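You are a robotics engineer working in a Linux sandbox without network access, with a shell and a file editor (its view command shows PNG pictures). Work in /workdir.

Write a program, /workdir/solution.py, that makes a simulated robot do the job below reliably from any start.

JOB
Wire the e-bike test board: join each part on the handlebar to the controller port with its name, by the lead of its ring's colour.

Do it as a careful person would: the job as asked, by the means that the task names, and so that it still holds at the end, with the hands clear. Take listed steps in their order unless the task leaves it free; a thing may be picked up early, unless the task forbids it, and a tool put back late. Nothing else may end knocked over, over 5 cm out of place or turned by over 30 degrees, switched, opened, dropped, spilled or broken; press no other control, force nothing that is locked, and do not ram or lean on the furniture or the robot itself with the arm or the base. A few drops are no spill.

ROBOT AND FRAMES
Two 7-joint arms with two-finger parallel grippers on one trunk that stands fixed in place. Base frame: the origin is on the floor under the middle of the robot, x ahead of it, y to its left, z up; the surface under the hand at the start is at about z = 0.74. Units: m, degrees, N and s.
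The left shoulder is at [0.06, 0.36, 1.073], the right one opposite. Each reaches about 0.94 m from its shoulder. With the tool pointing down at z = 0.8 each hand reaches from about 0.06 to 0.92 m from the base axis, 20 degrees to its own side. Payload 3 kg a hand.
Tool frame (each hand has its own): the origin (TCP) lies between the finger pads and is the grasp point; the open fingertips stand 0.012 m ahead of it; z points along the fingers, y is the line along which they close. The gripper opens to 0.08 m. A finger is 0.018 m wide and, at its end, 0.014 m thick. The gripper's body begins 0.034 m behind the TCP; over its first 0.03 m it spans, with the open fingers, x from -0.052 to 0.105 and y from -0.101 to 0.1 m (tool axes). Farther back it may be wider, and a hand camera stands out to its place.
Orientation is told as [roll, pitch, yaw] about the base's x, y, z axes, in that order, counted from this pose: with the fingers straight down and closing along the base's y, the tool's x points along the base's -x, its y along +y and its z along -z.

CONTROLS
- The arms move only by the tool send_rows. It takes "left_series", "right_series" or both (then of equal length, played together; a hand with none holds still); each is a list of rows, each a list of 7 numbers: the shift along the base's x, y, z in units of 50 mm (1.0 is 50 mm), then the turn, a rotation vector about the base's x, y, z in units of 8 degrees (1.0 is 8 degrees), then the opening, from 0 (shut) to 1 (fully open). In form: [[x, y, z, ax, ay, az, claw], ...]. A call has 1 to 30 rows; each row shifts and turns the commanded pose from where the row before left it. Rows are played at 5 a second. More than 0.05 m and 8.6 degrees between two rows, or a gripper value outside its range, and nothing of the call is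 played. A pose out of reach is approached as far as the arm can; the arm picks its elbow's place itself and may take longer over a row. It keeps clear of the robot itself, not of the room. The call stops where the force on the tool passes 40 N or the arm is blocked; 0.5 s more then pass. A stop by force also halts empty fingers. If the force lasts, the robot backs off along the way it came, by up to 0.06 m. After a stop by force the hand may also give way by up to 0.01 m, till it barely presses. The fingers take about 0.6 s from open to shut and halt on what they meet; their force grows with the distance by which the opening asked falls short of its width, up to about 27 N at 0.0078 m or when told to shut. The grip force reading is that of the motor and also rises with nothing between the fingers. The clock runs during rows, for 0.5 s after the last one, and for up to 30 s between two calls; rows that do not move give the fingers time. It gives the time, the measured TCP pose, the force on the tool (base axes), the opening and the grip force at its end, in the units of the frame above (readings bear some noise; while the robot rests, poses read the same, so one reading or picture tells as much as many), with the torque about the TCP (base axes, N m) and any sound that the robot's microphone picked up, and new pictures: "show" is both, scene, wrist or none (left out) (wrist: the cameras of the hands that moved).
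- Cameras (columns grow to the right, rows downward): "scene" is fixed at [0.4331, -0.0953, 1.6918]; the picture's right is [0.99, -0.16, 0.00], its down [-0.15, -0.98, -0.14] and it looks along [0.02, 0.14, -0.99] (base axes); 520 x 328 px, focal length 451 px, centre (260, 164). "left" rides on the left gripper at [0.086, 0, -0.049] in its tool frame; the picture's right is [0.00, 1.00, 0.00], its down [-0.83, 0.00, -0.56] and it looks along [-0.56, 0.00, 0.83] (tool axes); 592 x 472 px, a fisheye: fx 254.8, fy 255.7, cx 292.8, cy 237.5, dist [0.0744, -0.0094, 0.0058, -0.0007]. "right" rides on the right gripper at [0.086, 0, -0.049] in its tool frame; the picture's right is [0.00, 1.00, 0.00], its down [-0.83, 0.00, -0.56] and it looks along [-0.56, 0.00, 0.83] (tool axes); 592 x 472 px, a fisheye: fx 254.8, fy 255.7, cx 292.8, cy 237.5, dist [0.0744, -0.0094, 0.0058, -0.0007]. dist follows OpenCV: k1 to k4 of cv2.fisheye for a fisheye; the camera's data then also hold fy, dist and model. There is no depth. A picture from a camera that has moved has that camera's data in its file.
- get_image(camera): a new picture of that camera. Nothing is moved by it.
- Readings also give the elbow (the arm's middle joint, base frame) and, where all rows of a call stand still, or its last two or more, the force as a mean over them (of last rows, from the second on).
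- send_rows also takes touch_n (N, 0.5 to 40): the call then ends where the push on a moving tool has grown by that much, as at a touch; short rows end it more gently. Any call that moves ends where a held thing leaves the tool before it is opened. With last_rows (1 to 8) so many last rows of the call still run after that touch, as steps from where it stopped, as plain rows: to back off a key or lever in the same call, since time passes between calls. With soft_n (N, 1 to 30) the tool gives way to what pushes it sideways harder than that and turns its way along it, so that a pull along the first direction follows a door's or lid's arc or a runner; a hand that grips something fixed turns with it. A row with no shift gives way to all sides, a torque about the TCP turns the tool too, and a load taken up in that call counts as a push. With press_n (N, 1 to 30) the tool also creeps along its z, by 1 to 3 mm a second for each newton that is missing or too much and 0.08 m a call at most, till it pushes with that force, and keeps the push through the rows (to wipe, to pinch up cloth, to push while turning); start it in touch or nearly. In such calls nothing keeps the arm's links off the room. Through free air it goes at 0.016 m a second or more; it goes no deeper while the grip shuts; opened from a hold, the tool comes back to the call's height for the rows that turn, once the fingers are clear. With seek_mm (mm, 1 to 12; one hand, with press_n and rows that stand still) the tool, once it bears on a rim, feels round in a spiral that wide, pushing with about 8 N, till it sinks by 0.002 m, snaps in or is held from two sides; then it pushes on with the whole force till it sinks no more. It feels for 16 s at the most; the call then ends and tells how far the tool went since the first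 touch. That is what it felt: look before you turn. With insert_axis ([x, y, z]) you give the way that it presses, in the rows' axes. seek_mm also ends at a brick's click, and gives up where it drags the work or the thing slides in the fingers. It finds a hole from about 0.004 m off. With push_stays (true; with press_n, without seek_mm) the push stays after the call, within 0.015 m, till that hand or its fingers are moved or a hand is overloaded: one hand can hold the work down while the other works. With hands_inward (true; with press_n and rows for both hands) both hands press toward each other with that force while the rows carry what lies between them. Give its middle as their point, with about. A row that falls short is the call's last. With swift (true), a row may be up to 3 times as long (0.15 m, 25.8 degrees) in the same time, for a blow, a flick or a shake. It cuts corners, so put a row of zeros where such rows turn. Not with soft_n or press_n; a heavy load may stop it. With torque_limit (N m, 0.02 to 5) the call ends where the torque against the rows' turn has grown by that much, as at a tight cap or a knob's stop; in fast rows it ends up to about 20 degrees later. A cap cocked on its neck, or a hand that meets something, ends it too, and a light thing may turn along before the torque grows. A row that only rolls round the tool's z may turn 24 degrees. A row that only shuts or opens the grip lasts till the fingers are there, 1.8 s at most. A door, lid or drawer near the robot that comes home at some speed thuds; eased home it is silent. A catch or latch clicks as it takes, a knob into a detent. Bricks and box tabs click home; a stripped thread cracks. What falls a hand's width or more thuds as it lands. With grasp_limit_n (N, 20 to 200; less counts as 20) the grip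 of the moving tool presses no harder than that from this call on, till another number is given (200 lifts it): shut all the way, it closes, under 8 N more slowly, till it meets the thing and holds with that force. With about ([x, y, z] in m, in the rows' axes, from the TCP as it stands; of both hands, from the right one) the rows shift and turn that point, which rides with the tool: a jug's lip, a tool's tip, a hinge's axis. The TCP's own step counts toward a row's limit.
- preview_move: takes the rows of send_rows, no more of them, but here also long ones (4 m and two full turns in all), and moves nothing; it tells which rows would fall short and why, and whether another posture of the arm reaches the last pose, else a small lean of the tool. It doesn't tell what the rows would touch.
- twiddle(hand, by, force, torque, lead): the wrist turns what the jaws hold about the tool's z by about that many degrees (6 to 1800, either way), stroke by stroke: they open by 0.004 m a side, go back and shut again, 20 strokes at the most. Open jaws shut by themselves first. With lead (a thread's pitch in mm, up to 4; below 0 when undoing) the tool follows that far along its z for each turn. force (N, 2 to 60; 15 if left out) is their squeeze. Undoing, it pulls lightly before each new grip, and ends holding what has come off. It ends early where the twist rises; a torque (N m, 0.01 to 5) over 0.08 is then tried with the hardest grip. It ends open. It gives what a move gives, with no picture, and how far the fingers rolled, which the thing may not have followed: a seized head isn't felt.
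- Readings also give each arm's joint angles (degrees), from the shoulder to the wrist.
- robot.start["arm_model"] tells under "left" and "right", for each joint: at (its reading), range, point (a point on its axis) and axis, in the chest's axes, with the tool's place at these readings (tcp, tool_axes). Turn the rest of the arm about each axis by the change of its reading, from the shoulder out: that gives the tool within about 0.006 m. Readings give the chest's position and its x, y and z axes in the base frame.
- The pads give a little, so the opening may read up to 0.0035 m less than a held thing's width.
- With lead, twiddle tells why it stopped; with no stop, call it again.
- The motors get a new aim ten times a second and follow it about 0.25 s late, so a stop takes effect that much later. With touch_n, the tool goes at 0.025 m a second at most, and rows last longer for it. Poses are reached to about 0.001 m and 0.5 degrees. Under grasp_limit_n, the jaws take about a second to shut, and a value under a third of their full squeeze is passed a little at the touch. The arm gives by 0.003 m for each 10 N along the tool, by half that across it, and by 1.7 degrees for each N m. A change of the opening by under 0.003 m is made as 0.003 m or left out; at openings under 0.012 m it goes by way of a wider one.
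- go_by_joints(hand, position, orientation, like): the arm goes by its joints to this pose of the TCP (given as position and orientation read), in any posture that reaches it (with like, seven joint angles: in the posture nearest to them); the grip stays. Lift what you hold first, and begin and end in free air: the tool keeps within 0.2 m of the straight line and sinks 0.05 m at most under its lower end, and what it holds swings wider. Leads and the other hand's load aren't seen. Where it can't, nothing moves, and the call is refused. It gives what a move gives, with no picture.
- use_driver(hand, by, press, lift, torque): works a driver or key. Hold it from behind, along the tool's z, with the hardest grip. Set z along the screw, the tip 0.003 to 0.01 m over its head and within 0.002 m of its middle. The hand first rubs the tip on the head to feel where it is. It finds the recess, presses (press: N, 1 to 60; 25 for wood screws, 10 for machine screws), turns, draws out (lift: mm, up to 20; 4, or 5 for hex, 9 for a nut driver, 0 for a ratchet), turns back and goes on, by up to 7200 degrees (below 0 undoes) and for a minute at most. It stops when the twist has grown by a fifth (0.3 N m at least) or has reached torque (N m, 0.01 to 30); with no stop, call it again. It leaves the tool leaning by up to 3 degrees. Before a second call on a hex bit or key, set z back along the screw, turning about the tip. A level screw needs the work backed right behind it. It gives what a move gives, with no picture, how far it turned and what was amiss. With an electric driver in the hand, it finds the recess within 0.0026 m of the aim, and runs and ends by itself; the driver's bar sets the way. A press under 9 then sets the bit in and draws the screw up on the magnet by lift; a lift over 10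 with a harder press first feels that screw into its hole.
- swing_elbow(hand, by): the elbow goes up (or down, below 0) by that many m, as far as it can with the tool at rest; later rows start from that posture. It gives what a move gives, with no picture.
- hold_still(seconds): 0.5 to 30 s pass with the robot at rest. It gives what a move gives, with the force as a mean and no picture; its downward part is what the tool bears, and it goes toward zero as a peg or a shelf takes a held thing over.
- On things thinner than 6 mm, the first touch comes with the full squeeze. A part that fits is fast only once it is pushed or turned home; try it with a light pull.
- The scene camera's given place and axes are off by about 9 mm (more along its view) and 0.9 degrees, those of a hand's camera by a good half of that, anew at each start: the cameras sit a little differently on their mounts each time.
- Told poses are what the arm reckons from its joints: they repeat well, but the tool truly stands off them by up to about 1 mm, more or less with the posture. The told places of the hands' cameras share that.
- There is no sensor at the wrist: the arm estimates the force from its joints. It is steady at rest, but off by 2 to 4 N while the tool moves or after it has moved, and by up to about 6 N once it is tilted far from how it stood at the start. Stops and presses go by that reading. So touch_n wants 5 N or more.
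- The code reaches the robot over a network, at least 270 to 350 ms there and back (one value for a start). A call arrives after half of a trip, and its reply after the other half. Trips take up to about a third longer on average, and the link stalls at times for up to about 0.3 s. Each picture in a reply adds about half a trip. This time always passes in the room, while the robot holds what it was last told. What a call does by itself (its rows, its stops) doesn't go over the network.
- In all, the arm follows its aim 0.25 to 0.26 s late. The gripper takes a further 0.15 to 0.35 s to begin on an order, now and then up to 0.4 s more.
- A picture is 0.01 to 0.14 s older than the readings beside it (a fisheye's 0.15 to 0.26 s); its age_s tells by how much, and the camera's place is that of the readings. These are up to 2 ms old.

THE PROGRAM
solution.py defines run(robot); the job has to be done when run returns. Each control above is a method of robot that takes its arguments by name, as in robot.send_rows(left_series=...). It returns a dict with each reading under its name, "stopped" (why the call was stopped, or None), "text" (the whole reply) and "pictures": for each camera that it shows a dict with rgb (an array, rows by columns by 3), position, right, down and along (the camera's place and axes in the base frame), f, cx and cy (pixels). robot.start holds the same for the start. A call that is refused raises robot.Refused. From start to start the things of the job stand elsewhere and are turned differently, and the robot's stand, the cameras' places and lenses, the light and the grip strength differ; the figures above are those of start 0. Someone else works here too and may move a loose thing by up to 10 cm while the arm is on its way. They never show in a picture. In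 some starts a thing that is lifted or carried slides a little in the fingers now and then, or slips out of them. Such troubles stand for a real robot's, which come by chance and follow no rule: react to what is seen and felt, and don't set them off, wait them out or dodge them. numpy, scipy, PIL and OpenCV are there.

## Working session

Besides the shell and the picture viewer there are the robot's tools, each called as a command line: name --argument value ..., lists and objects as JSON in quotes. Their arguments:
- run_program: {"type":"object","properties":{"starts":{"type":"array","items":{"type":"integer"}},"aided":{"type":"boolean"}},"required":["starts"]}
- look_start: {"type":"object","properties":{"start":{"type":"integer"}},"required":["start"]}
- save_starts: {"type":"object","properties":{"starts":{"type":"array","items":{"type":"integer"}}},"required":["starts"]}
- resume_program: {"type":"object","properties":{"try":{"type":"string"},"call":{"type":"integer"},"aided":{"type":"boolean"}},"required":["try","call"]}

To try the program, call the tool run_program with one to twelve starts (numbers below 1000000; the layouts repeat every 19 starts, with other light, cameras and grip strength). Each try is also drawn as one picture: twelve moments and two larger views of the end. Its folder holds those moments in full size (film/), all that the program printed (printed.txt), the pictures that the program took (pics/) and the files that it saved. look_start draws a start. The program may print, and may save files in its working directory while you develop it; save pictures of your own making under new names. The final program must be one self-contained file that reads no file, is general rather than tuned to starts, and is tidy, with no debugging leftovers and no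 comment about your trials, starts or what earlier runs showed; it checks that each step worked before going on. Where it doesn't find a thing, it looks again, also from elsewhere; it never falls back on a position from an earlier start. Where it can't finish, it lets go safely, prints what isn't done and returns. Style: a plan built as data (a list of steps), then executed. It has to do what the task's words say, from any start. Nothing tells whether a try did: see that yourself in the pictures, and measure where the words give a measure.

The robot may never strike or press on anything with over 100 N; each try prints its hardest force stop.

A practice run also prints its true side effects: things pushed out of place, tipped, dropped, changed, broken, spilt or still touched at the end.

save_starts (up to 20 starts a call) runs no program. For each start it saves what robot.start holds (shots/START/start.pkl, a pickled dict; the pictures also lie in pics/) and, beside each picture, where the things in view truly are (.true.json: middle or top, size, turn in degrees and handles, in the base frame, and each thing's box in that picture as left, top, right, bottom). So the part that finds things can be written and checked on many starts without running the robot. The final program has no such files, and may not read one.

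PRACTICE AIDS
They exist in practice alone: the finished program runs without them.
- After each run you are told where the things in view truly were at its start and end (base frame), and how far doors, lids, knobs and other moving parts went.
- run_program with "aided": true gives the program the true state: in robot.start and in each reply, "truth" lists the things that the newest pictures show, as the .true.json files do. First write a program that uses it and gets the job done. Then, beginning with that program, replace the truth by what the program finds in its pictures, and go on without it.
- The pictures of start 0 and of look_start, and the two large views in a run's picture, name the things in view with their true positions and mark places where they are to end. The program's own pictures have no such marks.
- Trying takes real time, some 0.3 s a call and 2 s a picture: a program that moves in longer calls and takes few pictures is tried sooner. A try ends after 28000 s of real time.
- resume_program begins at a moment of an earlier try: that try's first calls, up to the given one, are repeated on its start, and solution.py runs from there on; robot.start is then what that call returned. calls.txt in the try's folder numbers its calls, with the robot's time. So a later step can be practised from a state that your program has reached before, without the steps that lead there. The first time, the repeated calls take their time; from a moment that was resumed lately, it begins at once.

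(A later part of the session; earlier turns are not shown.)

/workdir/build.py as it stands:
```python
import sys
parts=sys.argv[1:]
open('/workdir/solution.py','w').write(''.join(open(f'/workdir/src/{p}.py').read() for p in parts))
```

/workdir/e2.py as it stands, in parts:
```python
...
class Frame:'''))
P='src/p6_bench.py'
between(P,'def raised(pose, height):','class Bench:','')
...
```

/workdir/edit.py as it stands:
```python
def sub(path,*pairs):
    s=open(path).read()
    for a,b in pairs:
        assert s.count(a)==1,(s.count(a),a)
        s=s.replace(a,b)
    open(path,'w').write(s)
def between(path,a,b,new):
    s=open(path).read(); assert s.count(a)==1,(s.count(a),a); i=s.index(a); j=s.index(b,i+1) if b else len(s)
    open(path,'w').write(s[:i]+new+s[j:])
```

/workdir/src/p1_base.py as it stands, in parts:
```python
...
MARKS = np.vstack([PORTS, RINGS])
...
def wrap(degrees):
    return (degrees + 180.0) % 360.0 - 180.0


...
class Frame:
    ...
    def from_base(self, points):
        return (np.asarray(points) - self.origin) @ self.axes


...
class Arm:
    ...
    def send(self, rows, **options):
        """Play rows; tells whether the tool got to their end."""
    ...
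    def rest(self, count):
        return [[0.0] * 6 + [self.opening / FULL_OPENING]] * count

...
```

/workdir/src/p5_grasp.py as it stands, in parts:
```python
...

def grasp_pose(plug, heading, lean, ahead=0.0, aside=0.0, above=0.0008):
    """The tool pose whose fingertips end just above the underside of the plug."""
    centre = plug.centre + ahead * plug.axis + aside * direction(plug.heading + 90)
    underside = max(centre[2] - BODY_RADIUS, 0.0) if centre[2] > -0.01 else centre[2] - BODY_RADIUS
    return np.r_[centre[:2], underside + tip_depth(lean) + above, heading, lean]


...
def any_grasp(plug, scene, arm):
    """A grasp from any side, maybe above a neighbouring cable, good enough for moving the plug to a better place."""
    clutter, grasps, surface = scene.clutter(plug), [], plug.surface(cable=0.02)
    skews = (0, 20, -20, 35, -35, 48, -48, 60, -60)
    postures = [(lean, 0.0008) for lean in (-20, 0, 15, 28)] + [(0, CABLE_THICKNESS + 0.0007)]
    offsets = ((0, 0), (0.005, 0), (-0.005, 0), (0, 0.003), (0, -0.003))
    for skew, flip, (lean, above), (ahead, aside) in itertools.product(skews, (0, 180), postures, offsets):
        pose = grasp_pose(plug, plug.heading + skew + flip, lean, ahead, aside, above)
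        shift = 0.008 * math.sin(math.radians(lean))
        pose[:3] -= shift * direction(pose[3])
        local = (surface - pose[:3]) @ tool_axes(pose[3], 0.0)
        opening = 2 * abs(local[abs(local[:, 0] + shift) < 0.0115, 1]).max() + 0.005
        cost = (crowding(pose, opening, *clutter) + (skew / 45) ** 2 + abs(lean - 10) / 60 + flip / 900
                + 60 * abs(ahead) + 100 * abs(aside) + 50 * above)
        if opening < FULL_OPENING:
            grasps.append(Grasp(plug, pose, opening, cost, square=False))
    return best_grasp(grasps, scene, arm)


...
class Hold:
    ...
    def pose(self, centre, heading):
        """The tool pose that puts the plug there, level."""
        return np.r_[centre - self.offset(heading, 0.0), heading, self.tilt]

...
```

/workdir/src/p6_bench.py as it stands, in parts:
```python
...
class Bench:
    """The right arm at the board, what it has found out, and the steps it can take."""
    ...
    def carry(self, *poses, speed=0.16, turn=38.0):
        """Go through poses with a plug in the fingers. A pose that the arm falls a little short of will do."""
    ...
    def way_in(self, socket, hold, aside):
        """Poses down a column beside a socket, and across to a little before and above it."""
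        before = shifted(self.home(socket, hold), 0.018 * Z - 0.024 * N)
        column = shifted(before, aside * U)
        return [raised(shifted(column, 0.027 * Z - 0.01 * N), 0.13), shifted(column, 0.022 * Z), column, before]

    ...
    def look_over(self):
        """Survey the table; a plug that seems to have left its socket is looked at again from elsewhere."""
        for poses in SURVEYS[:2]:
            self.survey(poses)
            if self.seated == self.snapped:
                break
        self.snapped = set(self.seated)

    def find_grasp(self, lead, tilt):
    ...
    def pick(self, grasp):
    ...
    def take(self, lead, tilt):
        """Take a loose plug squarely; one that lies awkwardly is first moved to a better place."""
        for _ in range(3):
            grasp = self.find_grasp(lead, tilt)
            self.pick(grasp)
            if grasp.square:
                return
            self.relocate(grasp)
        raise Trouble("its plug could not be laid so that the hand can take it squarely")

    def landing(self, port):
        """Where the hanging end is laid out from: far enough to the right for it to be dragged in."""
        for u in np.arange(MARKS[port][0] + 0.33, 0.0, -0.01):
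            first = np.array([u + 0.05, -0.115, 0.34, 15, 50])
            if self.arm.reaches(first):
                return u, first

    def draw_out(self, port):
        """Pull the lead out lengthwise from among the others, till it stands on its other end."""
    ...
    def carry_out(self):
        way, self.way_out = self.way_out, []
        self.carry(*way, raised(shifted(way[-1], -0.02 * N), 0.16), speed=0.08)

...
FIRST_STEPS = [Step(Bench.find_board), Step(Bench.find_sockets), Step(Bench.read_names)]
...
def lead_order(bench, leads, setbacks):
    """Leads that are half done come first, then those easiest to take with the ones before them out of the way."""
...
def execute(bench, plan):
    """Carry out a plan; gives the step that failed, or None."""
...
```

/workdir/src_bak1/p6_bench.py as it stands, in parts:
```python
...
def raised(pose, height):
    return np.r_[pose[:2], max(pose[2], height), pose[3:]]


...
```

run_program --starts '[1,2,3,4,5,6,7,8,98,106,111,113]' --aided true

```text
start 1: the program ran to its end; ended at 465 s after 180 calls; force stops 0; side effects: eb green lead b is still touched; picture: runs/042_start1/film.png
truly, at the start (base frame, m): orange lead middle [0.447, -0.027, 0.743]; orange plug middle [0.321, 0.098, 0.746], turned 45.0 degrees; orange plug middle [0.573, -0.153, 0.746], turned -135.0 degrees; yellow lead middle [0.494, 0.065, 0.743]; yellow plug middle [0.368, 0.19, 0.746], turned 45.0 degrees; yellow plug middle [0.62, -0.06, 0.746], turned -135.0 degrees; green lead middle [0.477, -0.109, 0.743]; green plug middle [0.345, 0.01, 0.746], turned 48.0 degrees; green plug middle [0.608, -0.229, 0.746], turned -132.0 degrees; blue lead middle [0.44, 0.023, 0.743]; blue plug middle [0.314, 0.148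, 0.746], turned 45.0 degrees; blue plug middle [0.566, -0.103, 0.746], turned -135.0 degrees; red lead middle [0.507, 0.0, 0.743]; red plug middle [0.38, 0.125, 0.746], turned 45.0 degrees; red plug middle [0.633, -0.124, 0.746], turned -135.0 degrees
truly, at the end (base frame, m): orange lead middle [0.445, -0.026, 0.743]; orange plug middle [0.32, 0.1, 0.747], turned 45.0 degrees; orange plug middle [0.57, -0.152, 0.746], turned -135.0 degrees; yellow lead middle [0.494, 0.065, 0.743]; yellow plug middle [0.368, 0.19, 0.746], turned 45.0 degrees; yellow plug middle [0.62, -0.06, 0.746], turned -135.0 degrees; green lead middle [0.717, -0.28, 0.928]; green plug middle [0.718, -0.287, 0.761], turned 73.0 degrees; green plug middle [0.793, -0.318, 1.074], turned -116.0 degrees; blue lead middle [0.439, 0.023, 0.743]; blue plug middle [0.314, 0.149, 0.747], turned 45.0 degrees; blue plug middle [0.564, -0.104, 0.747], turned -135.0 degrees; red lead middle [0.507, 0.0, 0.743]; red plug middle [0.38, 0.125, 0.747], turned 45.0 degrees; red plug middle [0.633, -0.124, 0.747], turned -135.0 degrees; thirteen-tooth cog middle [1.011, -0.24, 0.761], turned -45.0 degrees

start 2: the program ran to its end; ended at 471 s after 183 calls; force stops 0; side effects: eb green lead b is still touched; picture: runs/042_start2/film.png
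truly, at the start (base frame, m): orange lead middle [0.574, -0.065, 0.745]; orange plug middle [0.507, 0.099, 0.747], turned 22.0 degrees; orange plug middle [0.665, -0.217, 0.746], turned -142.0 degrees; yellow lead middle [0.554, 0.011, 0.744]; yellow plug middle [0.432, 0.14, 0.746], turned 41.0 degrees; yellow plug middle [0.664, -0.126, 0.747], turned -150.0 degrees; green lead middle [0.466, -0.101, 0.743]; green plug middle [0.336, 0.021, 0.746], turned 47.0 degrees; green plug middle [0.595, -0.223, 0.746], turned -133.0 degrees; blue lead middle [0.467, -0.01, 0.743]; blue plug middle [0.341, 0.115, 0.746], turned 45.0 degrees; blue plug middle [0.594, -0.135, 0.746], turned -135.0 degrees; red lead middle [0.6, -0.062, 0.743]; red plug middle [0.455, 0.037, 0.746], turned 50.0 degrees; red plug middle [0.743, -0.165, 0.746], turned -132.0 degrees
truly, at the end (base frame, m): orange lead middle [0.568, -0.066, 0.745]; orange plug middle [0.504, 0.099, 0.747], turned 19.0 degrees; orange plug middle [0.654, -0.221, 0.746], turned -147.0 degrees; yellow lead middle [0.554, 0.011, 0.744]; yellow plug middle [0.432, 0.14, 0.747], turned 42.0 degrees; yellow plug middle [0.665, -0.126, 0.747], turned -149.0 degrees; green lead middle [0.678, -0.249, 0.909]; green plug middle [0.639, -0.218, 0.756], turned 52.0 degrees; green plug middle [0.713, -0.244, 1.074], turned -123.0 degrees; blue lead middle [0.463, -0.015, 0.743]; blue plug middle [0.341, 0.114, 0.747], turned 44.0 degrees; blue plug middle [0.592, -0.137, 0.747], turned -130.0 degrees; red lead middle [0.599, -0.061, 0.743]; red plug middle [0.449, 0.034, 0.747], turned 58.0 degrees; red plug middle [0.742, -0.165, 0.747], turned -131.0 degrees

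start 3: the program ran to its end; ended at 467 s after 180 calls; force stops 0; side effects: eb green lead b is still touched; picture: runs/042_start3/film.png
truly, at the start (base frame, m): orange lead middle [0.577, -0.081, 0.743]; orange plug middle [0.448, 0.042, 0.746], turned 46.0 degrees; orange plug middle [0.705, -0.204, 0.746], turned -134.0 degrees; yellow lead middle [0.633, 0.019, 0.743]; yellow plug middle [0.511, 0.149, 0.746], turned 43.0 degrees; yellow plug middle [0.755, -0.11, 0.746], turned -137.0 degrees; green lead middle [0.509, -0.049, 0.743]; green plug middle [0.381, 0.074, 0.746], turned 46.0 degrees; green plug middle [0.637, -0.172, 0.746], turned -134.0 degrees; blue lead middle [0.53, -0.009, 0.743]; blue plug middle [0.406, 0.119, 0.746], turned 44.0 degrees; blue plug middle [0.654, -0.137, 0.746], turned -136.0 degrees; red lead middle [0.68, -0.077, 0.743]; red plug middle [0.586, 0.074, 0.747], turned 34.0 degrees; red plug middle [0.776, -0.228, 0.746], turned -146.0 degrees
truly, at the end (base frame, m): orange lead middle [0.574, -0.083, 0.743]; orange plug middle [0.448, 0.043, 0.747], turned 46.0 degrees; orange plug middle [0.703, -0.206, 0.746], turned -132.0 degrees; yellow lead middle [0.633, 0.019, 0.743]; yellow plug middle [0.511, 0.149, 0.747], turned 43.0 degrees; yellow plug middle [0.755, -0.11, 0.747], turned -137.0 degrees; green lead middle [0.756, -0.246, 0.919]; green plug middle [0.783, -0.276, 0.757], turned 72.0 degrees; green plug middle [0.814, -0.272, 1.072], turned -116.0 degrees; blue lead middle [0.528, -0.009, 0.743]; blue plug middle [0.406, 0.12, 0.747], turned 44.0 degrees; blue plug middle [0.653, -0.136, 0.746], turned -133.0 degrees; red lead middle [0.68, -0.076, 0.743]; red plug middle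 [0.586, 0.074, 0.747], turned 34.0 degrees; red plug middle [0.775, -0.227, 0.747], turned -147.0 degrees; thirteen-tooth cog middle [1.117, -0.276, 0.761], turned -45.0 degrees

start 4: the program ran to its end; ended at 483 s after 184 calls; force stops 0; side effects: eb green lead b is still touched; picture: runs/042_start4/film.png
truly, at the start (base frame, m): orange lead middle [0.553, -0.062, 0.743]; orange plug middle [0.428, 0.063, 0.746], turned 45.0 degrees; orange plug middle [0.679, -0.188, 0.746], turned -135.0 degrees; yellow lead middle [0.574, 0.039, 0.744]; yellow plug middle [0.459, 0.162, 0.746], turned 58.0 degrees; yellow plug middle [0.591, -0.121, 0.747], turned 165.0 degrees; green lead middle [0.495, -0.077, 0.743]; green plug middle [0.369, 0.049, 0.746], turned 45.0 degrees; green plug middle [0.621, -0.202, 0.746], turned -135.0 degrees; blue lead middle [0.546, -0.013, 0.743]; blue plug middle [0.42, 0.113, 0.746], turned 45.0 degrees; blue plug middle [0.672, -0.138, 0.746], turned -135.0 degrees; red lead middle [0.654, -0.021, 0.743]; red plug middle [0.541, 0.116, 0.747], turned 36.0 degrees; red plug middle [0.782, -0.144, 0.746], turned -130.0 degrees
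truly, at the end (base frame, m): orange lead middle [0.553, -0.063, 0.743]; orange plug middle [0.428, 0.064, 0.747], turned 45.0 degrees; orange plug middle [0.678, -0.189, 0.747], turned -135.0 degrees; yellow lead middle [0.571, 0.037, 0.744]; yellow plug middle [0.46, 0.163, 0.747], turned 58.0 degrees; yellow plug middle [0.599, -0.128, 0.747], turned 178.0 degrees; green lead middle [0.758, -0.267, 0.916]; green plug middle [0.791, -0.288, 0.759], turned 74.0 degrees; green plug middle [0.786, -0.247, 1.073], turned -123.0 degrees; blue lead middle [0.542, -0.021, 0.743]; blue plug middle [0.422, 0.111, 0.747], turned 46.0 degrees; blue plug middle [0.659, -0.155, 0.747], turned -138.0 degrees; red lead middle [0.653, -0.022, 0.743]; red plug middle [0.542, 0.116, 0.747], turned 32.0 degrees; red plug middle [0.781, -0.144, 0.747], turned -130.0 degrees

start 5: the program ran to its end; ended at 464 s after 182 calls; force stops 0; side effects: eb green lead b is still touched; picture: runs/042_start5/film.png
truly, at the start (base frame, m): orange lead middle [0.521, -0.075, 0.744]; orange plug middle [0.375, 0.024, 0.746], turned 48.0 degrees; orange plug middle [0.674, -0.165, 0.746], turned -122.0 degrees; yellow lead middle [0.546, 0.006, 0.744]; yellow plug middle [0.397, 0.102, 0.746], turned 68.0 degrees; yellow plug middle [0.679, -0.112, 0.746], turned -133.0 degrees; green lead middle [0.397, -0.021, 0.743]; green plug middle [0.273, 0.106, 0.746], turned 44.0 degrees; green plug middle [0.521, -0.148, 0.746], turned -136.0 degrees; blue lead middle [0.466, -0.012, 0.743]; blue plug middle [0.334, 0.107, 0.747], turned 51.0 degrees; blue plug middle [0.587, -0.142, 0.747], turned -138.0 degrees; red lead middle [0.489, 0.05, 0.743]; red plug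 middle [0.382, 0.192, 0.746], turned 39.0 degrees; red plug middle [0.597, -0.091, 0.746], turned -143.0 degrees
truly, at the end (base frame, m): orange lead middle [0.526, -0.063, 0.744]; orange plug middle [0.375, 0.03, 0.747], turned 60.0 degrees; orange plug middle [0.675, -0.161, 0.747], turned -123.0 degrees; yellow lead middle [0.546, 0.006, 0.744]; yellow plug middle [0.397, 0.102, 0.746], turned 68.0 degrees; yellow plug middle [0.679, -0.112, 0.746], turned -133.0 degrees; green lead middle [0.701, -0.268, 0.924]; green plug middle [0.715, -0.299, 0.759], turned 58.0 degrees; green plug middle [0.763, -0.294, 1.075], turned -121.0 degrees; blue lead middle [0.465, -0.013, 0.743]; blue plug middle [0.334, 0.107, 0.747], turned 51.0 degrees; blue plug middle [0.585, -0.143, 0.747], turned -139.0 degrees; red lead middle [0.489, 0.05, 0.743]; red plug middle [0.382, 0.192, 0.746], turned 39.0 degrees; red plug middle [0.597, -0.091, 0.747], turned -143.0 degrees; thirteen-tooth cog middle [1.011, -0.24, 0.761], turned -45.0 degrees

start 6: the program ran to its end; ended at 477 s after 182 calls; force stops 0; side effects: eb green lead b is still touched; picture: runs/042_start6/film.png
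truly, at the start (base frame, m): orange lead middle [0.522, -0.062, 0.745]; orange plug middle [0.487, 0.108, 0.747], turned 4.0 degrees; orange plug middle [0.617, -0.206, 0.746], turned -135.0 degrees; yellow lead middle [0.488, 0.075, 0.743]; yellow plug middle [0.356, 0.195, 0.746], turned 47.0 degrees; yellow plug middle [0.618, -0.045, 0.746], turned -133.0 degrees; green lead middle [0.395, -0.034, 0.743]; green plug middle [0.273, 0.096, 0.746], turned 43.0 degrees; green plug middle [0.517, -0.164, 0.746], turned -137.0 degrees; blue lead middle [0.425, 0.015, 0.743]; blue plug middle [0.29, 0.13, 0.746], turned 49.0 degrees; blue plug middle [0.561, -0.099, 0.746], turned -130.0 degrees; red lead middle [0.5, -0.012, 0.743]; red plug middle [0.375, 0.114, 0.746], turned 45.0 degrees; red plug middle [0.625, -0.138, 0.746], turned -135.0 degrees
truly, at the end (base frame, m): orange lead middle [0.519, -0.061, 0.744]; orange plug middle [0.485, 0.107, 0.747], turned 0.0 degrees; orange plug middle [0.615, -0.206, 0.747], turned -136.0 degrees; yellow lead middle [0.488, 0.075, 0.743]; yellow plug middle [0.357, 0.195, 0.747], turned 47.0 degrees; yellow plug middle [0.618, -0.045, 0.747], turned -133.0 degrees; green lead middle [0.653, -0.208, 0.921]; green plug middle [0.678, -0.24, 0.758], turned 58.0 degrees; green plug middle [0.708, -0.234, 1.074], turned -118.0 degrees; blue lead middle [0.423, 0.017, 0.743]; blue plug middle [0.288, 0.132, 0.747], turned 48.0 degrees; blue plug middle [0.557, -0.099, 0.747], turned -133.0 degrees; red lead middle [0.501, -0.011, 0.743]; red plug middle [0.375, 0.115, 0.747], turned 44.0 degrees; red plug middle [0.626, -0.137, 0.747], turned -138.0 degrees; thirteen-tooth cog middle [1.011, -0.24, 0.761], turned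 -45.0 degrees

start 7: the program ran to its end; ended at 459 s after 182 calls; force stops 0; side effects: eb green lead b is still touched; picture: runs/042_start7/film.png
truly, at the start (base frame, m): orange lead middle [0.732, -0.111, 0.743]; orange plug middle [0.578, -0.022, 0.746], turned 57.0 degrees; orange plug middle [0.887, -0.197, 0.746], turned -120.0 degrees; yellow lead middle [0.66, 0.032, 0.743]; yellow plug middle [0.538, 0.161, 0.746], turned 44.0 degrees; yellow plug middle [0.784, -0.095, 0.746], turned -135.0 degrees; green lead middle [0.633, -0.108, 0.743]; green plug middle [0.5, 0.011, 0.746], turned 48.0 degrees; green plug middle [0.764, -0.227, 0.746], turned -132.0 degrees; blue lead middle [0.595, -0.017, 0.745]; blue plug middle [0.464, 0.103, 0.746], turned 48.0 degrees; blue plug middle [0.719, -0.144, 0.747], turned -137.0 degrees; red lead middle [0.718, -0.006, 0.743]; red plug middle [0.592, 0.119, 0.746], turned 46.0 degrees; red plug middle [0.843, -0.134, 0.746], turned -135.0 degrees
truly, at the end (base frame, m): orange lead middle [0.732, -0.111, 0.743]; orange plug middle [0.578, -0.022, 0.747], turned 57.0 degrees; orange plug middle [0.887, -0.197, 0.747], turned -119.0 degrees; yellow lead middle [0.66, 0.032, 0.743]; yellow plug middle [0.538, 0.161, 0.746], turned 44.0 degrees; yellow plug middle [0.784, -0.095, 0.746], turned -135.0 degrees; green lead middle [0.771, -0.211, 0.928]; green plug middle [0.772, -0.201, 0.761], turned 58.0 degrees; green plug middle [0.851, -0.243, 1.073], turned -121.0 degrees; blue lead middle [0.591, -0.018, 0.744]; blue plug middle [0.464, 0.106, 0.747], turned 49.0 degrees; blue plug middle [0.716, -0.145, 0.746], turned -131.0 degrees; red lead middle [0.718, -0.006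, 0.743]; red plug middle [0.592, 0.119, 0.746], turned 46.0 degrees; red plug middle [0.843, -0.134, 0.746], turned -135.0 degrees

start 8: the program ran to its end; ended at 543 s after 217 calls; force stops 0; side effects: eb yellow lead b is still touched; picture: runs/042_start8/film.png
truly, at the start (base frame, m): orange lead middle [0.524, -0.107, 0.743]; orange plug middle [0.396, 0.017, 0.746], turned 46.0 degrees; orange plug middle [0.652, -0.231, 0.746], turned -134.0 degrees; yellow lead middle [0.574, 0.004, 0.743]; yellow plug middle [0.443, 0.123, 0.746], turned 48.0 degrees; yellow plug middle [0.706, -0.116, 0.746], turned -132.0 degrees; green lead middle [0.423, -0.041, 0.743]; green plug middle [0.292, 0.079, 0.746], turned 48.0 degrees; green plug middle [0.554, -0.161, 0.746], turned -132.0 degrees; blue lead middle [0.465, -0.013, 0.743]; blue plug middle [0.342, 0.115, 0.746], turned 44.0 degrees; blue plug middle [0.588, -0.142, 0.746], turned -136.0 degrees; red lead middle [0.539, -0.038, 0.743]; red plug middle [0.421, 0.095, 0.746], turned 42.0 degrees; red plug middle [0.657, -0.171, 0.746], turned -138.0 degrees
truly, at the end (base frame, m): orange lead middle [0.523, -0.107, 0.743]; orange plug middle [0.392, 0.013, 0.747], turned 50.0 degrees; orange plug middle [0.652, -0.229, 0.746], turned -131.0 degrees; yellow lead middle [0.706, -0.276, 0.914]; yellow plug middle [0.728, -0.277, 0.756], turned 80.0 degrees; yellow plug middle [0.768, -0.299, 1.073], turned -109.0 degrees; green lead middle [0.422, -0.042, 0.743]; green plug middle [0.292, 0.079, 0.747], turned 48.0 degrees; green plug middle [0.554, -0.162, 0.747], turned -131.0 degrees; blue lead middle [0.462, -0.014, 0.743]; blue plug middle [0.341, 0.116, 0.747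], turned 41.0 degrees; blue plug middle [0.589, -0.139, 0.747], turned -132.0 degrees; red lead middle [0.538, -0.038, 0.743]; red plug middle [0.42, 0.095, 0.747], turned 42.0 degrees; red plug middle [0.655, -0.173, 0.747], turned -139.0 degrees; thirteen-tooth cog middle [1.047, -0.276, 0.761], turned -45.0 degrees

start 98: the program crashed; ended at 357 s after 138 calls; force stops 0; side effects: none; picture: runs/042_start98/film.png
truly, at the start (base frame, m): orange lead middle [0.577, -0.081, 0.743]; orange plug middle [0.448, 0.042, 0.746], turned 46.0 degrees; orange plug middle [0.705, -0.204, 0.746], turned -134.0 degrees; yellow lead middle [0.633, 0.019, 0.743]; yellow plug middle [0.511, 0.149, 0.746], turned 43.0 degrees; yellow plug middle [0.755, -0.11, 0.746], turned -137.0 degrees; green lead middle [0.509, -0.049, 0.743]; green plug middle [0.381, 0.074, 0.746], turned 46.0 degrees; green plug middle [0.637, -0.172, 0.746], turned -134.0 degrees; blue lead middle [0.53, -0.009, 0.743]; blue plug middle [0.406, 0.119, 0.746], turned 44.0 degrees; blue plug middle [0.654, -0.137, 0.746], turned -136.0 degrees; red lead middle [0.68, -0.077, 0.743]; red plug middle [0.586, 0.074, 0.747], turned 34.0 degrees; red plug middle [0.776, -0.228, 0.746], turned -146.0 degrees
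truly, at the end (base frame, m): orange lead middle [0.7, -0.135, 0.746]; orange plug middle [0.821, -0.261, 0.747], turned -133.0 degrees; orange plug middle [0.645, 0.018, 0.749], turned -4.0 degrees; yellow lead middle [0.633, 0.019, 0.743]; yellow plug middle [0.511, 0.149, 0.747], turned 43.0 degrees; yellow plug middle [0.755, -0.11, 0.747], turned -137.0 degrees; green lead middle [0.509, -0.049, 0.743]; green plug middle [0.381, 0.075, 0.747], turned 46.0 degrees; green plug middle [0.637, -0.172, 0.747], turned -134.0 degrees; blue lead middle [0.53, -0.01, 0.743]; blue plug middle [0.406, 0.118, 0.747], turned 44.0 degrees; blue plug middle [0.654, -0.137, 0.747], turned -134.0 degrees; red lead middle [0.678, -0.078, 0.743]; red plug middle [0.586, 0.074, 0.747], turned 34.0 degrees; red plug middle [0.774, -0.228, 0.747], turned -145.0 degrees
Traceback (most recent call last):
  File "solution.py", line 1418, in run
    b.carry(*way[:2], speed=0.1, turn=25.0)
    ~~~~~~~^^^^^^^^^^^^^^^^^^^^^^^^^^^^^^^^
  File "solution.py", line 916, in carry
    raise Trouble("the plug slipped out of the fingers")
<run_path>.Trouble: the plug slipped out of the fingers

start 106: the program ran to its end; ended at 483 s after 180 calls; force stops 0; side effects: eb green lead b is still touched; picture: runs/042_start106/film.png
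truly, at the start (base frame, m): orange lead middle [0.551, -0.101, 0.743]; orange plug middle [0.412, 0.01, 0.746], turned 51.0 degrees; orange plug middle [0.69, -0.212, 0.746], turned -129.0 degrees; yellow lead middle [0.541, 0.04, 0.743]; yellow plug middle [0.417, 0.168, 0.746], turned 44.0 degrees; yellow plug middle [0.664, -0.087, 0.746], turned -136.0 degrees; green lead middle [0.449, -0.073, 0.743]; green plug middle [0.33, 0.059, 0.746], turned 42.0 degrees; green plug middle [0.567, -0.206, 0.746], turned -138.0 degrees; blue lead middle [0.489, -0.032, 0.744]; blue plug middle [0.364, 0.093, 0.746], turned 45.0 degrees; blue plug middle [0.615, -0.158, 0.747], turned -135.0 degrees; red lead middle [0.596, -0.073, 0.743]; red plug middle [0.454, 0.035, 0.746], turned 53.0 degrees; red plug middle [0.738, -0.18, 0.746], turned -127.0 degrees
truly, at the end (base frame, m): orange lead middle [0.552, -0.1, 0.743]; orange plug middle [0.413, 0.011, 0.747], turned 51.0 degrees; orange plug middle [0.69, -0.211, 0.746], turned -130.0 degrees; yellow lead middle [0.541, 0.04, 0.743]; yellow plug middle [0.417, 0.168, 0.746], turned 44.0 degrees; yellow plug middle [0.664, -0.087, 0.746], turned -136.0 degrees; green lead middle [0.675, -0.242, 0.923]; green plug middle [0.697, -0.251, 0.759], turned 62.0 degrees; green plug middle [0.743, -0.273, 1.071], turned -117.0 degrees; blue lead middle [0.478, -0.027, 0.744]; blue plug middle [0.355, 0.101, 0.747], turned 45.0 degrees; blue plug middle [0.594, -0.161, 0.747], turned -141.0 degrees; red lead middle [0.596, -0.073, 0.743]; red plug middle [0.454, 0.035, 0.747], turned 53.0 degrees; red plug middle [0.738, -0.18, 0.747], turned -127.0 degrees; thirteen-tooth cog middle [1.047, -0.276, 0.761], turned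 -45.0 degrees

start 111: the program ran to its end; ended at 478 s after 180 calls; force stops 0; side effects: eb green lead b is still touched; picture: runs/042_start111/film.png
truly, at the start (base frame, m): orange lead middle [0.447, -0.027, 0.743]; orange plug middle [0.321, 0.098, 0.746], turned 45.0 degrees; orange plug middle [0.573, -0.153, 0.746], turned -135.0 degrees; yellow lead middle [0.489, 0.081, 0.743]; yellow plug middle [0.361, 0.204, 0.746], turned 46.0 degrees; yellow plug middle [0.616, -0.042, 0.746], turned -134.0 degrees; green lead middle [0.379, -0.031, 0.743]; green plug middle [0.253, 0.094, 0.746], turned 45.0 degrees; green plug middle [0.505, -0.157, 0.746], turned -135.0 degrees; blue lead middle [0.44, 0.023, 0.743]; blue plug middle [0.314, 0.148, 0.746], turned 45.0 degrees; blue plug middle [0.566, -0.103, 0.746], turned -135.0 degrees; red lead middle [0.546, -0.014, 0.743]; red plug middle [0.407, 0.097, 0.746], turned 51.0 degrees; red plug middle [0.685, -0.125, 0.746], turned -129.0 degrees
truly, at the end (base frame, m): orange lead middle [0.444, -0.028, 0.743]; orange plug middle [0.321, 0.1, 0.747], turned 45.0 degrees; orange plug middle [0.57, -0.154, 0.746], turned -131.0 degrees; yellow lead middle [0.489, 0.081, 0.743]; yellow plug middle [0.361, 0.204, 0.746], turned 46.0 degrees; yellow plug middle [0.616, -0.042, 0.746], turned -134.0 degrees; green lead middle [0.688, -0.274, 0.921]; green plug middle [0.762, -0.294, 1.073], turned -123.0 degrees; blue lead middle [0.434, 0.018, 0.743]; blue plug middle [0.314, 0.149, 0.747], turned 45.0 degrees; blue plug middle [0.55, -0.117, 0.746], turned -140.0 degrees; red lead middle [0.546, -0.014, 0.743]; red plug middle [0.407, 0.097, 0.746], turned 51.0 degrees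; red plug middle [0.685, -0.125, 0.746], turned -129.0 degrees; thirteen-tooth cog middle [1.011, -0.24, 0.761], turned -45.0 degrees

start 113: the program ran to its end; ended at 491 s after 184 calls; force stops 0; side effects: eb green lead b is still touched; picture: runs/042_start113/film.png
truly, at the start (base frame, m): orange lead middle [0.544, -0.14, 0.743]; orange plug middle [0.42, -0.013, 0.746], turned 44.0 degrees; orange plug middle [0.669, -0.267, 0.746], turned -136.0 degrees; yellow lead middle [0.62, -0.066, 0.743]; yellow plug middle [0.494, 0.06, 0.746], turned 42.0 degrees; yellow plug middle [0.745, -0.191, 0.746], turned -135.0 degrees; green lead middle [0.467, -0.099, 0.743]; green plug middle [0.34, 0.026, 0.746], turned 45.0 degrees; green plug middle [0.593, -0.224, 0.746], turned -135.0 degrees; blue lead middle [0.508, -0.06, 0.743]; blue plug middle [0.384, 0.066, 0.746], turned 45.0 degrees; blue plug middle [0.633, -0.187, 0.746], turned -135.0 degrees; red lead middle [0.577, 0.0, 0.743]; red plug middle [0.449, 0.123, 0.746], turned 46.0 degrees; red plug middle [0.704, -0.124, 0.746], turned -134.0 degrees
truly, at the end (base frame, m): orange lead middle [0.542, -0.142, 0.743]; orange plug middle [0.419, -0.014, 0.747], turned 41.0 degrees; orange plug middle [0.668, -0.267, 0.747], turned -134.0 degrees; yellow lead middle [0.62, -0.066, 0.743]; yellow plug middle [0.494, 0.06, 0.746], turned 42.0 degrees; yellow plug middle [0.745, -0.191, 0.746], turned -135.0 degrees; green lead middle [0.704, -0.278, 0.921]; green plug middle [0.72, -0.278, 0.758], turned 69.0 degrees; green plug middle [0.775, -0.309, 1.073], turned -122.0 degrees; blue lead middle [0.506, -0.061, 0.743]; blue plug middle [0.383, 0.067, 0.747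], turned 44.0 degrees; blue plug middle [0.631, -0.188, 0.747], turned -134.0 degrees; red lead middle [0.577, 0.0, 0.743]; red plug middle [0.449, 0.123, 0.746], turned 46.0 degrees; red plug middle [0.704, -0.124, 0.746], turned -134.0 degrees; thirteen-tooth cog middle [1.082, -0.311, 0.761], turned -45.0 degrees
```

```bash
cd /workdir && cat > st7.py <<'E'
import glob,sys,numpy as np
rows=[]
for p in sorted(glob.glob(f'runs/{sys.argv[1]}_*/lay.txt')):
    for l in open(p): rows.append((p.split('/')[1],*eval(l)))
for v in sorted({r[2] for r in rows}):
    rs=[r for r in rows if r[2]==v]
    ok=[r for r in rs if len(r[5])>1 and r[5][1][2]>-5]
    a=np.array([r[4][1] for r in ok if len(r[4])>1]); b=np.array([np.r_[r[5][1][0]-r[5][0][0],r[5][1][1:]] for r in ok])
    print('variant',v,'n',len(rs),'falls',len(rs)-len(ok))
    print('  after drag n %.0f±%.0f min %.0f  pitch mean %.0f  propped %d'%(a[:,1].mean(),a[:,1].std(),a[:,1].min(),a[:,4].mean(),(a[:,4]<-5).sum()))
    print('  at end du %.0f±%.0f n %.0f±%.0f min %.0f max %.0f head %.0f±%.0f'%(b[:,0].mean(),b[:,0].std(),b[:,1].mean(),b[:,1].std(),b[:,1].min(),b[:,1].max(),b[:,3].mean(),b[:,3].std()))
    for r in rs:
        if r not in ok: print('   fall',r)
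E
python st7.py 042; cat runs/042_start98/lay.txt
```

```text
variant 0 n 35 falls 0
  after drag n -119±6 min -134  pitch mean 0  propped 0
  at end du 264±5 n -121±6 min -136 max -111 head 8±4
variant 1 n 35 falls 0
  after drag n -115±6 min -128  pitch mean -0  propped 0
  at end du 266±5 n -116±6 min -130 max -98 head 5±4
variant 2 n 35 falls 1
  after drag n -118±17 min -189  pitch mean -0  propped 0
  at end du 264±8 n -117±16 min -187 max -94 head 6±28
   fall ('042_start7', 0, np.int64(2), 4, [[64, -58, 125, 134, 28], [364, -195, 11, -23, -23]], [[79, -38, 58, 90, 0], [101, -253, -151, -99, -85]])
variant 3 n 35 falls 1
  after drag n -125±10 min -153  pitch mean -0  propped 0
  at end du 243±6 n -124±11 min -152 max -97 head 8±6
   fall ('042_start4', 0, np.int64(3), 4, [[66, -57, 123, 114, 20], [350, -212, 11, -26, -23]], [[81, -37, 58, 90, 0], [89, -250, -152, -105, -87]])
[0, np.int64(2), 4, [[65, -59, 124, 138, 28], [351, -189, 7, -16, 0]], [[81, -38, 58, 90, 1], [337, -187, 7, -8, 0]]]
[1, np.int64(3), 4, [[68, -59, 121, 117, 21], [324, -128, 7, 14, 0]], [[81, -40, 56, 90, 2], [323, -127, 7, 15, 0]]]
[2, np.int64(0), 0, [[-92, -62, 118, 135, 3], [199, -110, 6, 10, 0]], [[-79, -38, 55, 91, 3], [187, -113, 7, 8, 0]]]
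[3, np.int64(1), 4, [[67, -61, 118, 137, 19], [356, -119, 7, 12, 0]], [[83, -40, 53, 91, 4], [351, -120, 7, 8, 0]]]
[4, np.int64(2), 4, [[65, -59, 119, 143, 34], [356, -95, 7, 1, 0]], [[83, -40, 52, 94, 7], [356, -94, 7, 1, 0]]]
[5, np.int64(3), 1, [[-51, -59, 118, 122, 30], [216, -146, 7, 5, 0]], [[-38, -41, 52, 94, 10], [216, -144, 7, 5, 0]]]
[6, np.int64(0), 1, [[-51, -64, 116, 139, 10], [237, -120, 7, 2, 0]], [[-40, -38, 53, 94, 10], [237, -120, 7, 2, 0]]]
[7, np.int64(1), 0, [[-96, -59, 117, 137, 25], [197, -118, 7, 1, 0]], [[-80, -38, 52, 91, 11], [196, -119, 7, 1, 0]]]
```

```bash
cd /workdir && for f in runs/042_*/lay.txt; do echo -n "$(dirname $f | cut -c10-) "; head -1 $f | sed 's/np.int64//'; done; python - <<'E'
import glob,numpy as np
rows=[]
for p in sorted(glob.glob('/workdir/runs/042_*/lay.txt')):
    for l in open(p): rows.append(eval(l))
for v in range(4):
    b=np.array([r[4][1] for r in rows if r[0]>0 and r[1]==v]); print(v,len(b),b[:,1].mean().round(),b[:,1].std().round(1),b[:,1].min(),b[:,1].max())
E
```

```text
start1 [0, (3), 4, [[66, -56, 124, 117, 21], [312, -127, 7, 6, 0]], [[80, -36, 58, 90, 1], [313, -126, 7, 7, 0]]]
start106 [0, (1), 4, [[66, -60, 123, 136, 15], [346, -121, 7, 15, 0]], [[81, -38, 59, 90, 1], [344, -123, 7, 9, 0]]]
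start111 [0, (0), 4, [[66, -61, 120, 134, 1], [343, -123, 6, 24, 0]], [[81, -38, 56, 90, 0], [339, -124, 6, 13, 0]]]
start113 [0, (0), 4, [[67, -60, 121, 135, 0], [347, -134, 7, 15, 0]], [[81, -38, 58, 90, 1], [337, -136, 7, 9, 0]]]
start2 [0, (3), 4, [[66, -57, 125, 113, 28], [318, -122, 8, 0, 0]], [[80, -38, 58, 90, 8], [319, -120, 8, 0, 0]]]
start3 [0, (2), 4, [[63, -57, 123, 138, 28], [344, -159, 7, -12, 0]], [[80, -37, 58, 90, 1], [345, -159, 7, -13, 0]]]
start4 [0, (3), 4, [[66, -57, 123, 114, 20], [350, -212, 11, -26, -23]], [[81, -37, 58, 90, 0], [89, -250, -152, -105, -87]]]
start5 [0, (1), 4, [[64, -61, 122, 135, 15], [354, -115, 7, 6, 0]], [[79, -40, 56, 90, 1], [344, -119, 7, 10, 0]]]
start6 [0, (0), 4, [[65, -61, 119, 135, 0], [344, -120, 6, 21, 0]], [[80, -37, 56, 90, 0], [340, -121, 6, 13, 0]]]
start7 [0, (2), 4, [[64, -58, 125, 134, 28], [364, -195, 11, -23, -23]], [[79, -38, 58, 90, 0], [101, -253, -151, -99, -85]]]
start8 [0, (1), 4, [[65, -60, 124, 141, 26], [343, -106, 8, 10, 0]], [[81, -37, 58, 93, 10], [343, -106, 8, 11, 0]]]
start98 [0, (2), 4, [[65, -59, 124, 138, 28], [351, -189, 7, -16, 0]], [[81, -38, 58, 90, 1], [337, -187, 7, -8, 0]]]
0 32 -120.0 5.9 -133 -111
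1 32 -116.0 5.9 -130 -98
2 32 -114.0 8.4 -132 -94
3 32 -124.0 11.1 -152 -97
```

```bash
cd /workdir && python - <<'E'
from edit import *
sub('src/p6_bench.py',
('''        """Take a loose plug squarely; one that lies awkwardly is first moved to a better place."""
        for _ in range(3):
            grasp = self.find_grasp(lead, tilt)
            self.pick(grasp)
            if grasp.square:
                return
''','''        """Take a loose plug squarely and deep; one that lies awkwardly or by a cable is first moved to a better place."""
        for tries_left in (2, 1, 0):
            grasp = self.find_grasp(lead, tilt)
            self.pick(grasp)
            is_deep = self.arm.pose[2] < grasp.pose[2] + 0.0016
            if grasp.square and (is_deep or not tries_left):
                return
'''))
sub('src/p5_grasp.py',('above=0.0008):','above=0.001):'),('[(lean, 0.0008) for','[(lean, 0.001) for'))
E
cat > src/x_lay6.py <<'E'

def note(*a): pass
def run(robot):
    b = Bench(robot); arm = b.arm
    if execute(b, FIRST_STEPS): return
    b.look_over(); f = arm.frame
    lead = lead_order(b, range(5), [0] * 5)[0]; name = b.palette.names[lead]
    out = open('lay.txt', 'w')
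    def show():
        truth = robot.get_image(camera='scene')['truth']
        ps = [(f.from_base(t['centre']), wrap(t['yaw'] + 90 - f.yaw), t['tilt'] - 90) for t in truth if t['name'] == name + ' plug']
        ps.sort(key=lambda p: np.linalg.norm(p[0] - arm.pose[:3]))
        return [[round(v) for v in (*(p[0] * 1e3), p[1], p[2])] for p in ps]
    b.take(lead, 20.0); b.draw_out(4)
    rng = np.random.default_rng(int(abs(f.origin[0]) * 1e6)); port = 4
    for k in range(10):
        v = 1 - k % 2
        u, end = b.landing(port); column = MARKS[port][0]
        if v: b.carry(raised(end, 0.375), end, speed=0.03)
        b.carry(raised(end, 0.372), speed=0.03)
        b.carry((u + 0.035, -0.085, 0.366, 50, 50), (u, -0.07, 0.358, 90, 50), speed=0.04)
        b.carry((u - 0.11, -0.06, 0.34, 120, 45), (u - 0.22, -0.065, 0.27, 140, 30), (u - 0.31, -0.065, 0.18, 140, 20),
                (min(u - 0.33, column - 0.048), -0.065, 0.15, 140, 20), speed=0.11)
        arm.send(arm.rest(5))
        b.carry((column - 0.01, -0.065, 0.13, 135, 20), speed=0.05)
        way = b.way_in(port, b.hold, 0.0)
        b.carry(*way[:2], speed=0.1, turn=25.0)
        b.way_out = way[::-1]
        b.carry(*way[2:], speed=0.06); arm.send(arm.rest(2))
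        s = show()
        print([k, v, port, s, s], file=out, flush=True)
        port = int(rng.integers(5))
        u, end = b.landing(port)
        b.carry_out()
        b.carry((arm.pose[0], -0.07, 0.42, 80, 50), (-0.12, -0.11, 0.42, 15, 50), (-0.12, -0.11, 0.36, 15, 50), speed=0.14)
        b.carry((0.0, -0.12, 0.33, 10, 45), (0.12, -0.13, 0.24, 0, 30), (0.22, -0.14, 0.06, 0, 20))
        b.carry((max(0.24, u - 0.06), -0.125, 0.14, 0, 30), end)
E
python build.py p1_base p2_board p3_read p4_leads p5_grasp p6_bench x_lay6
```

```text
(no output)
```

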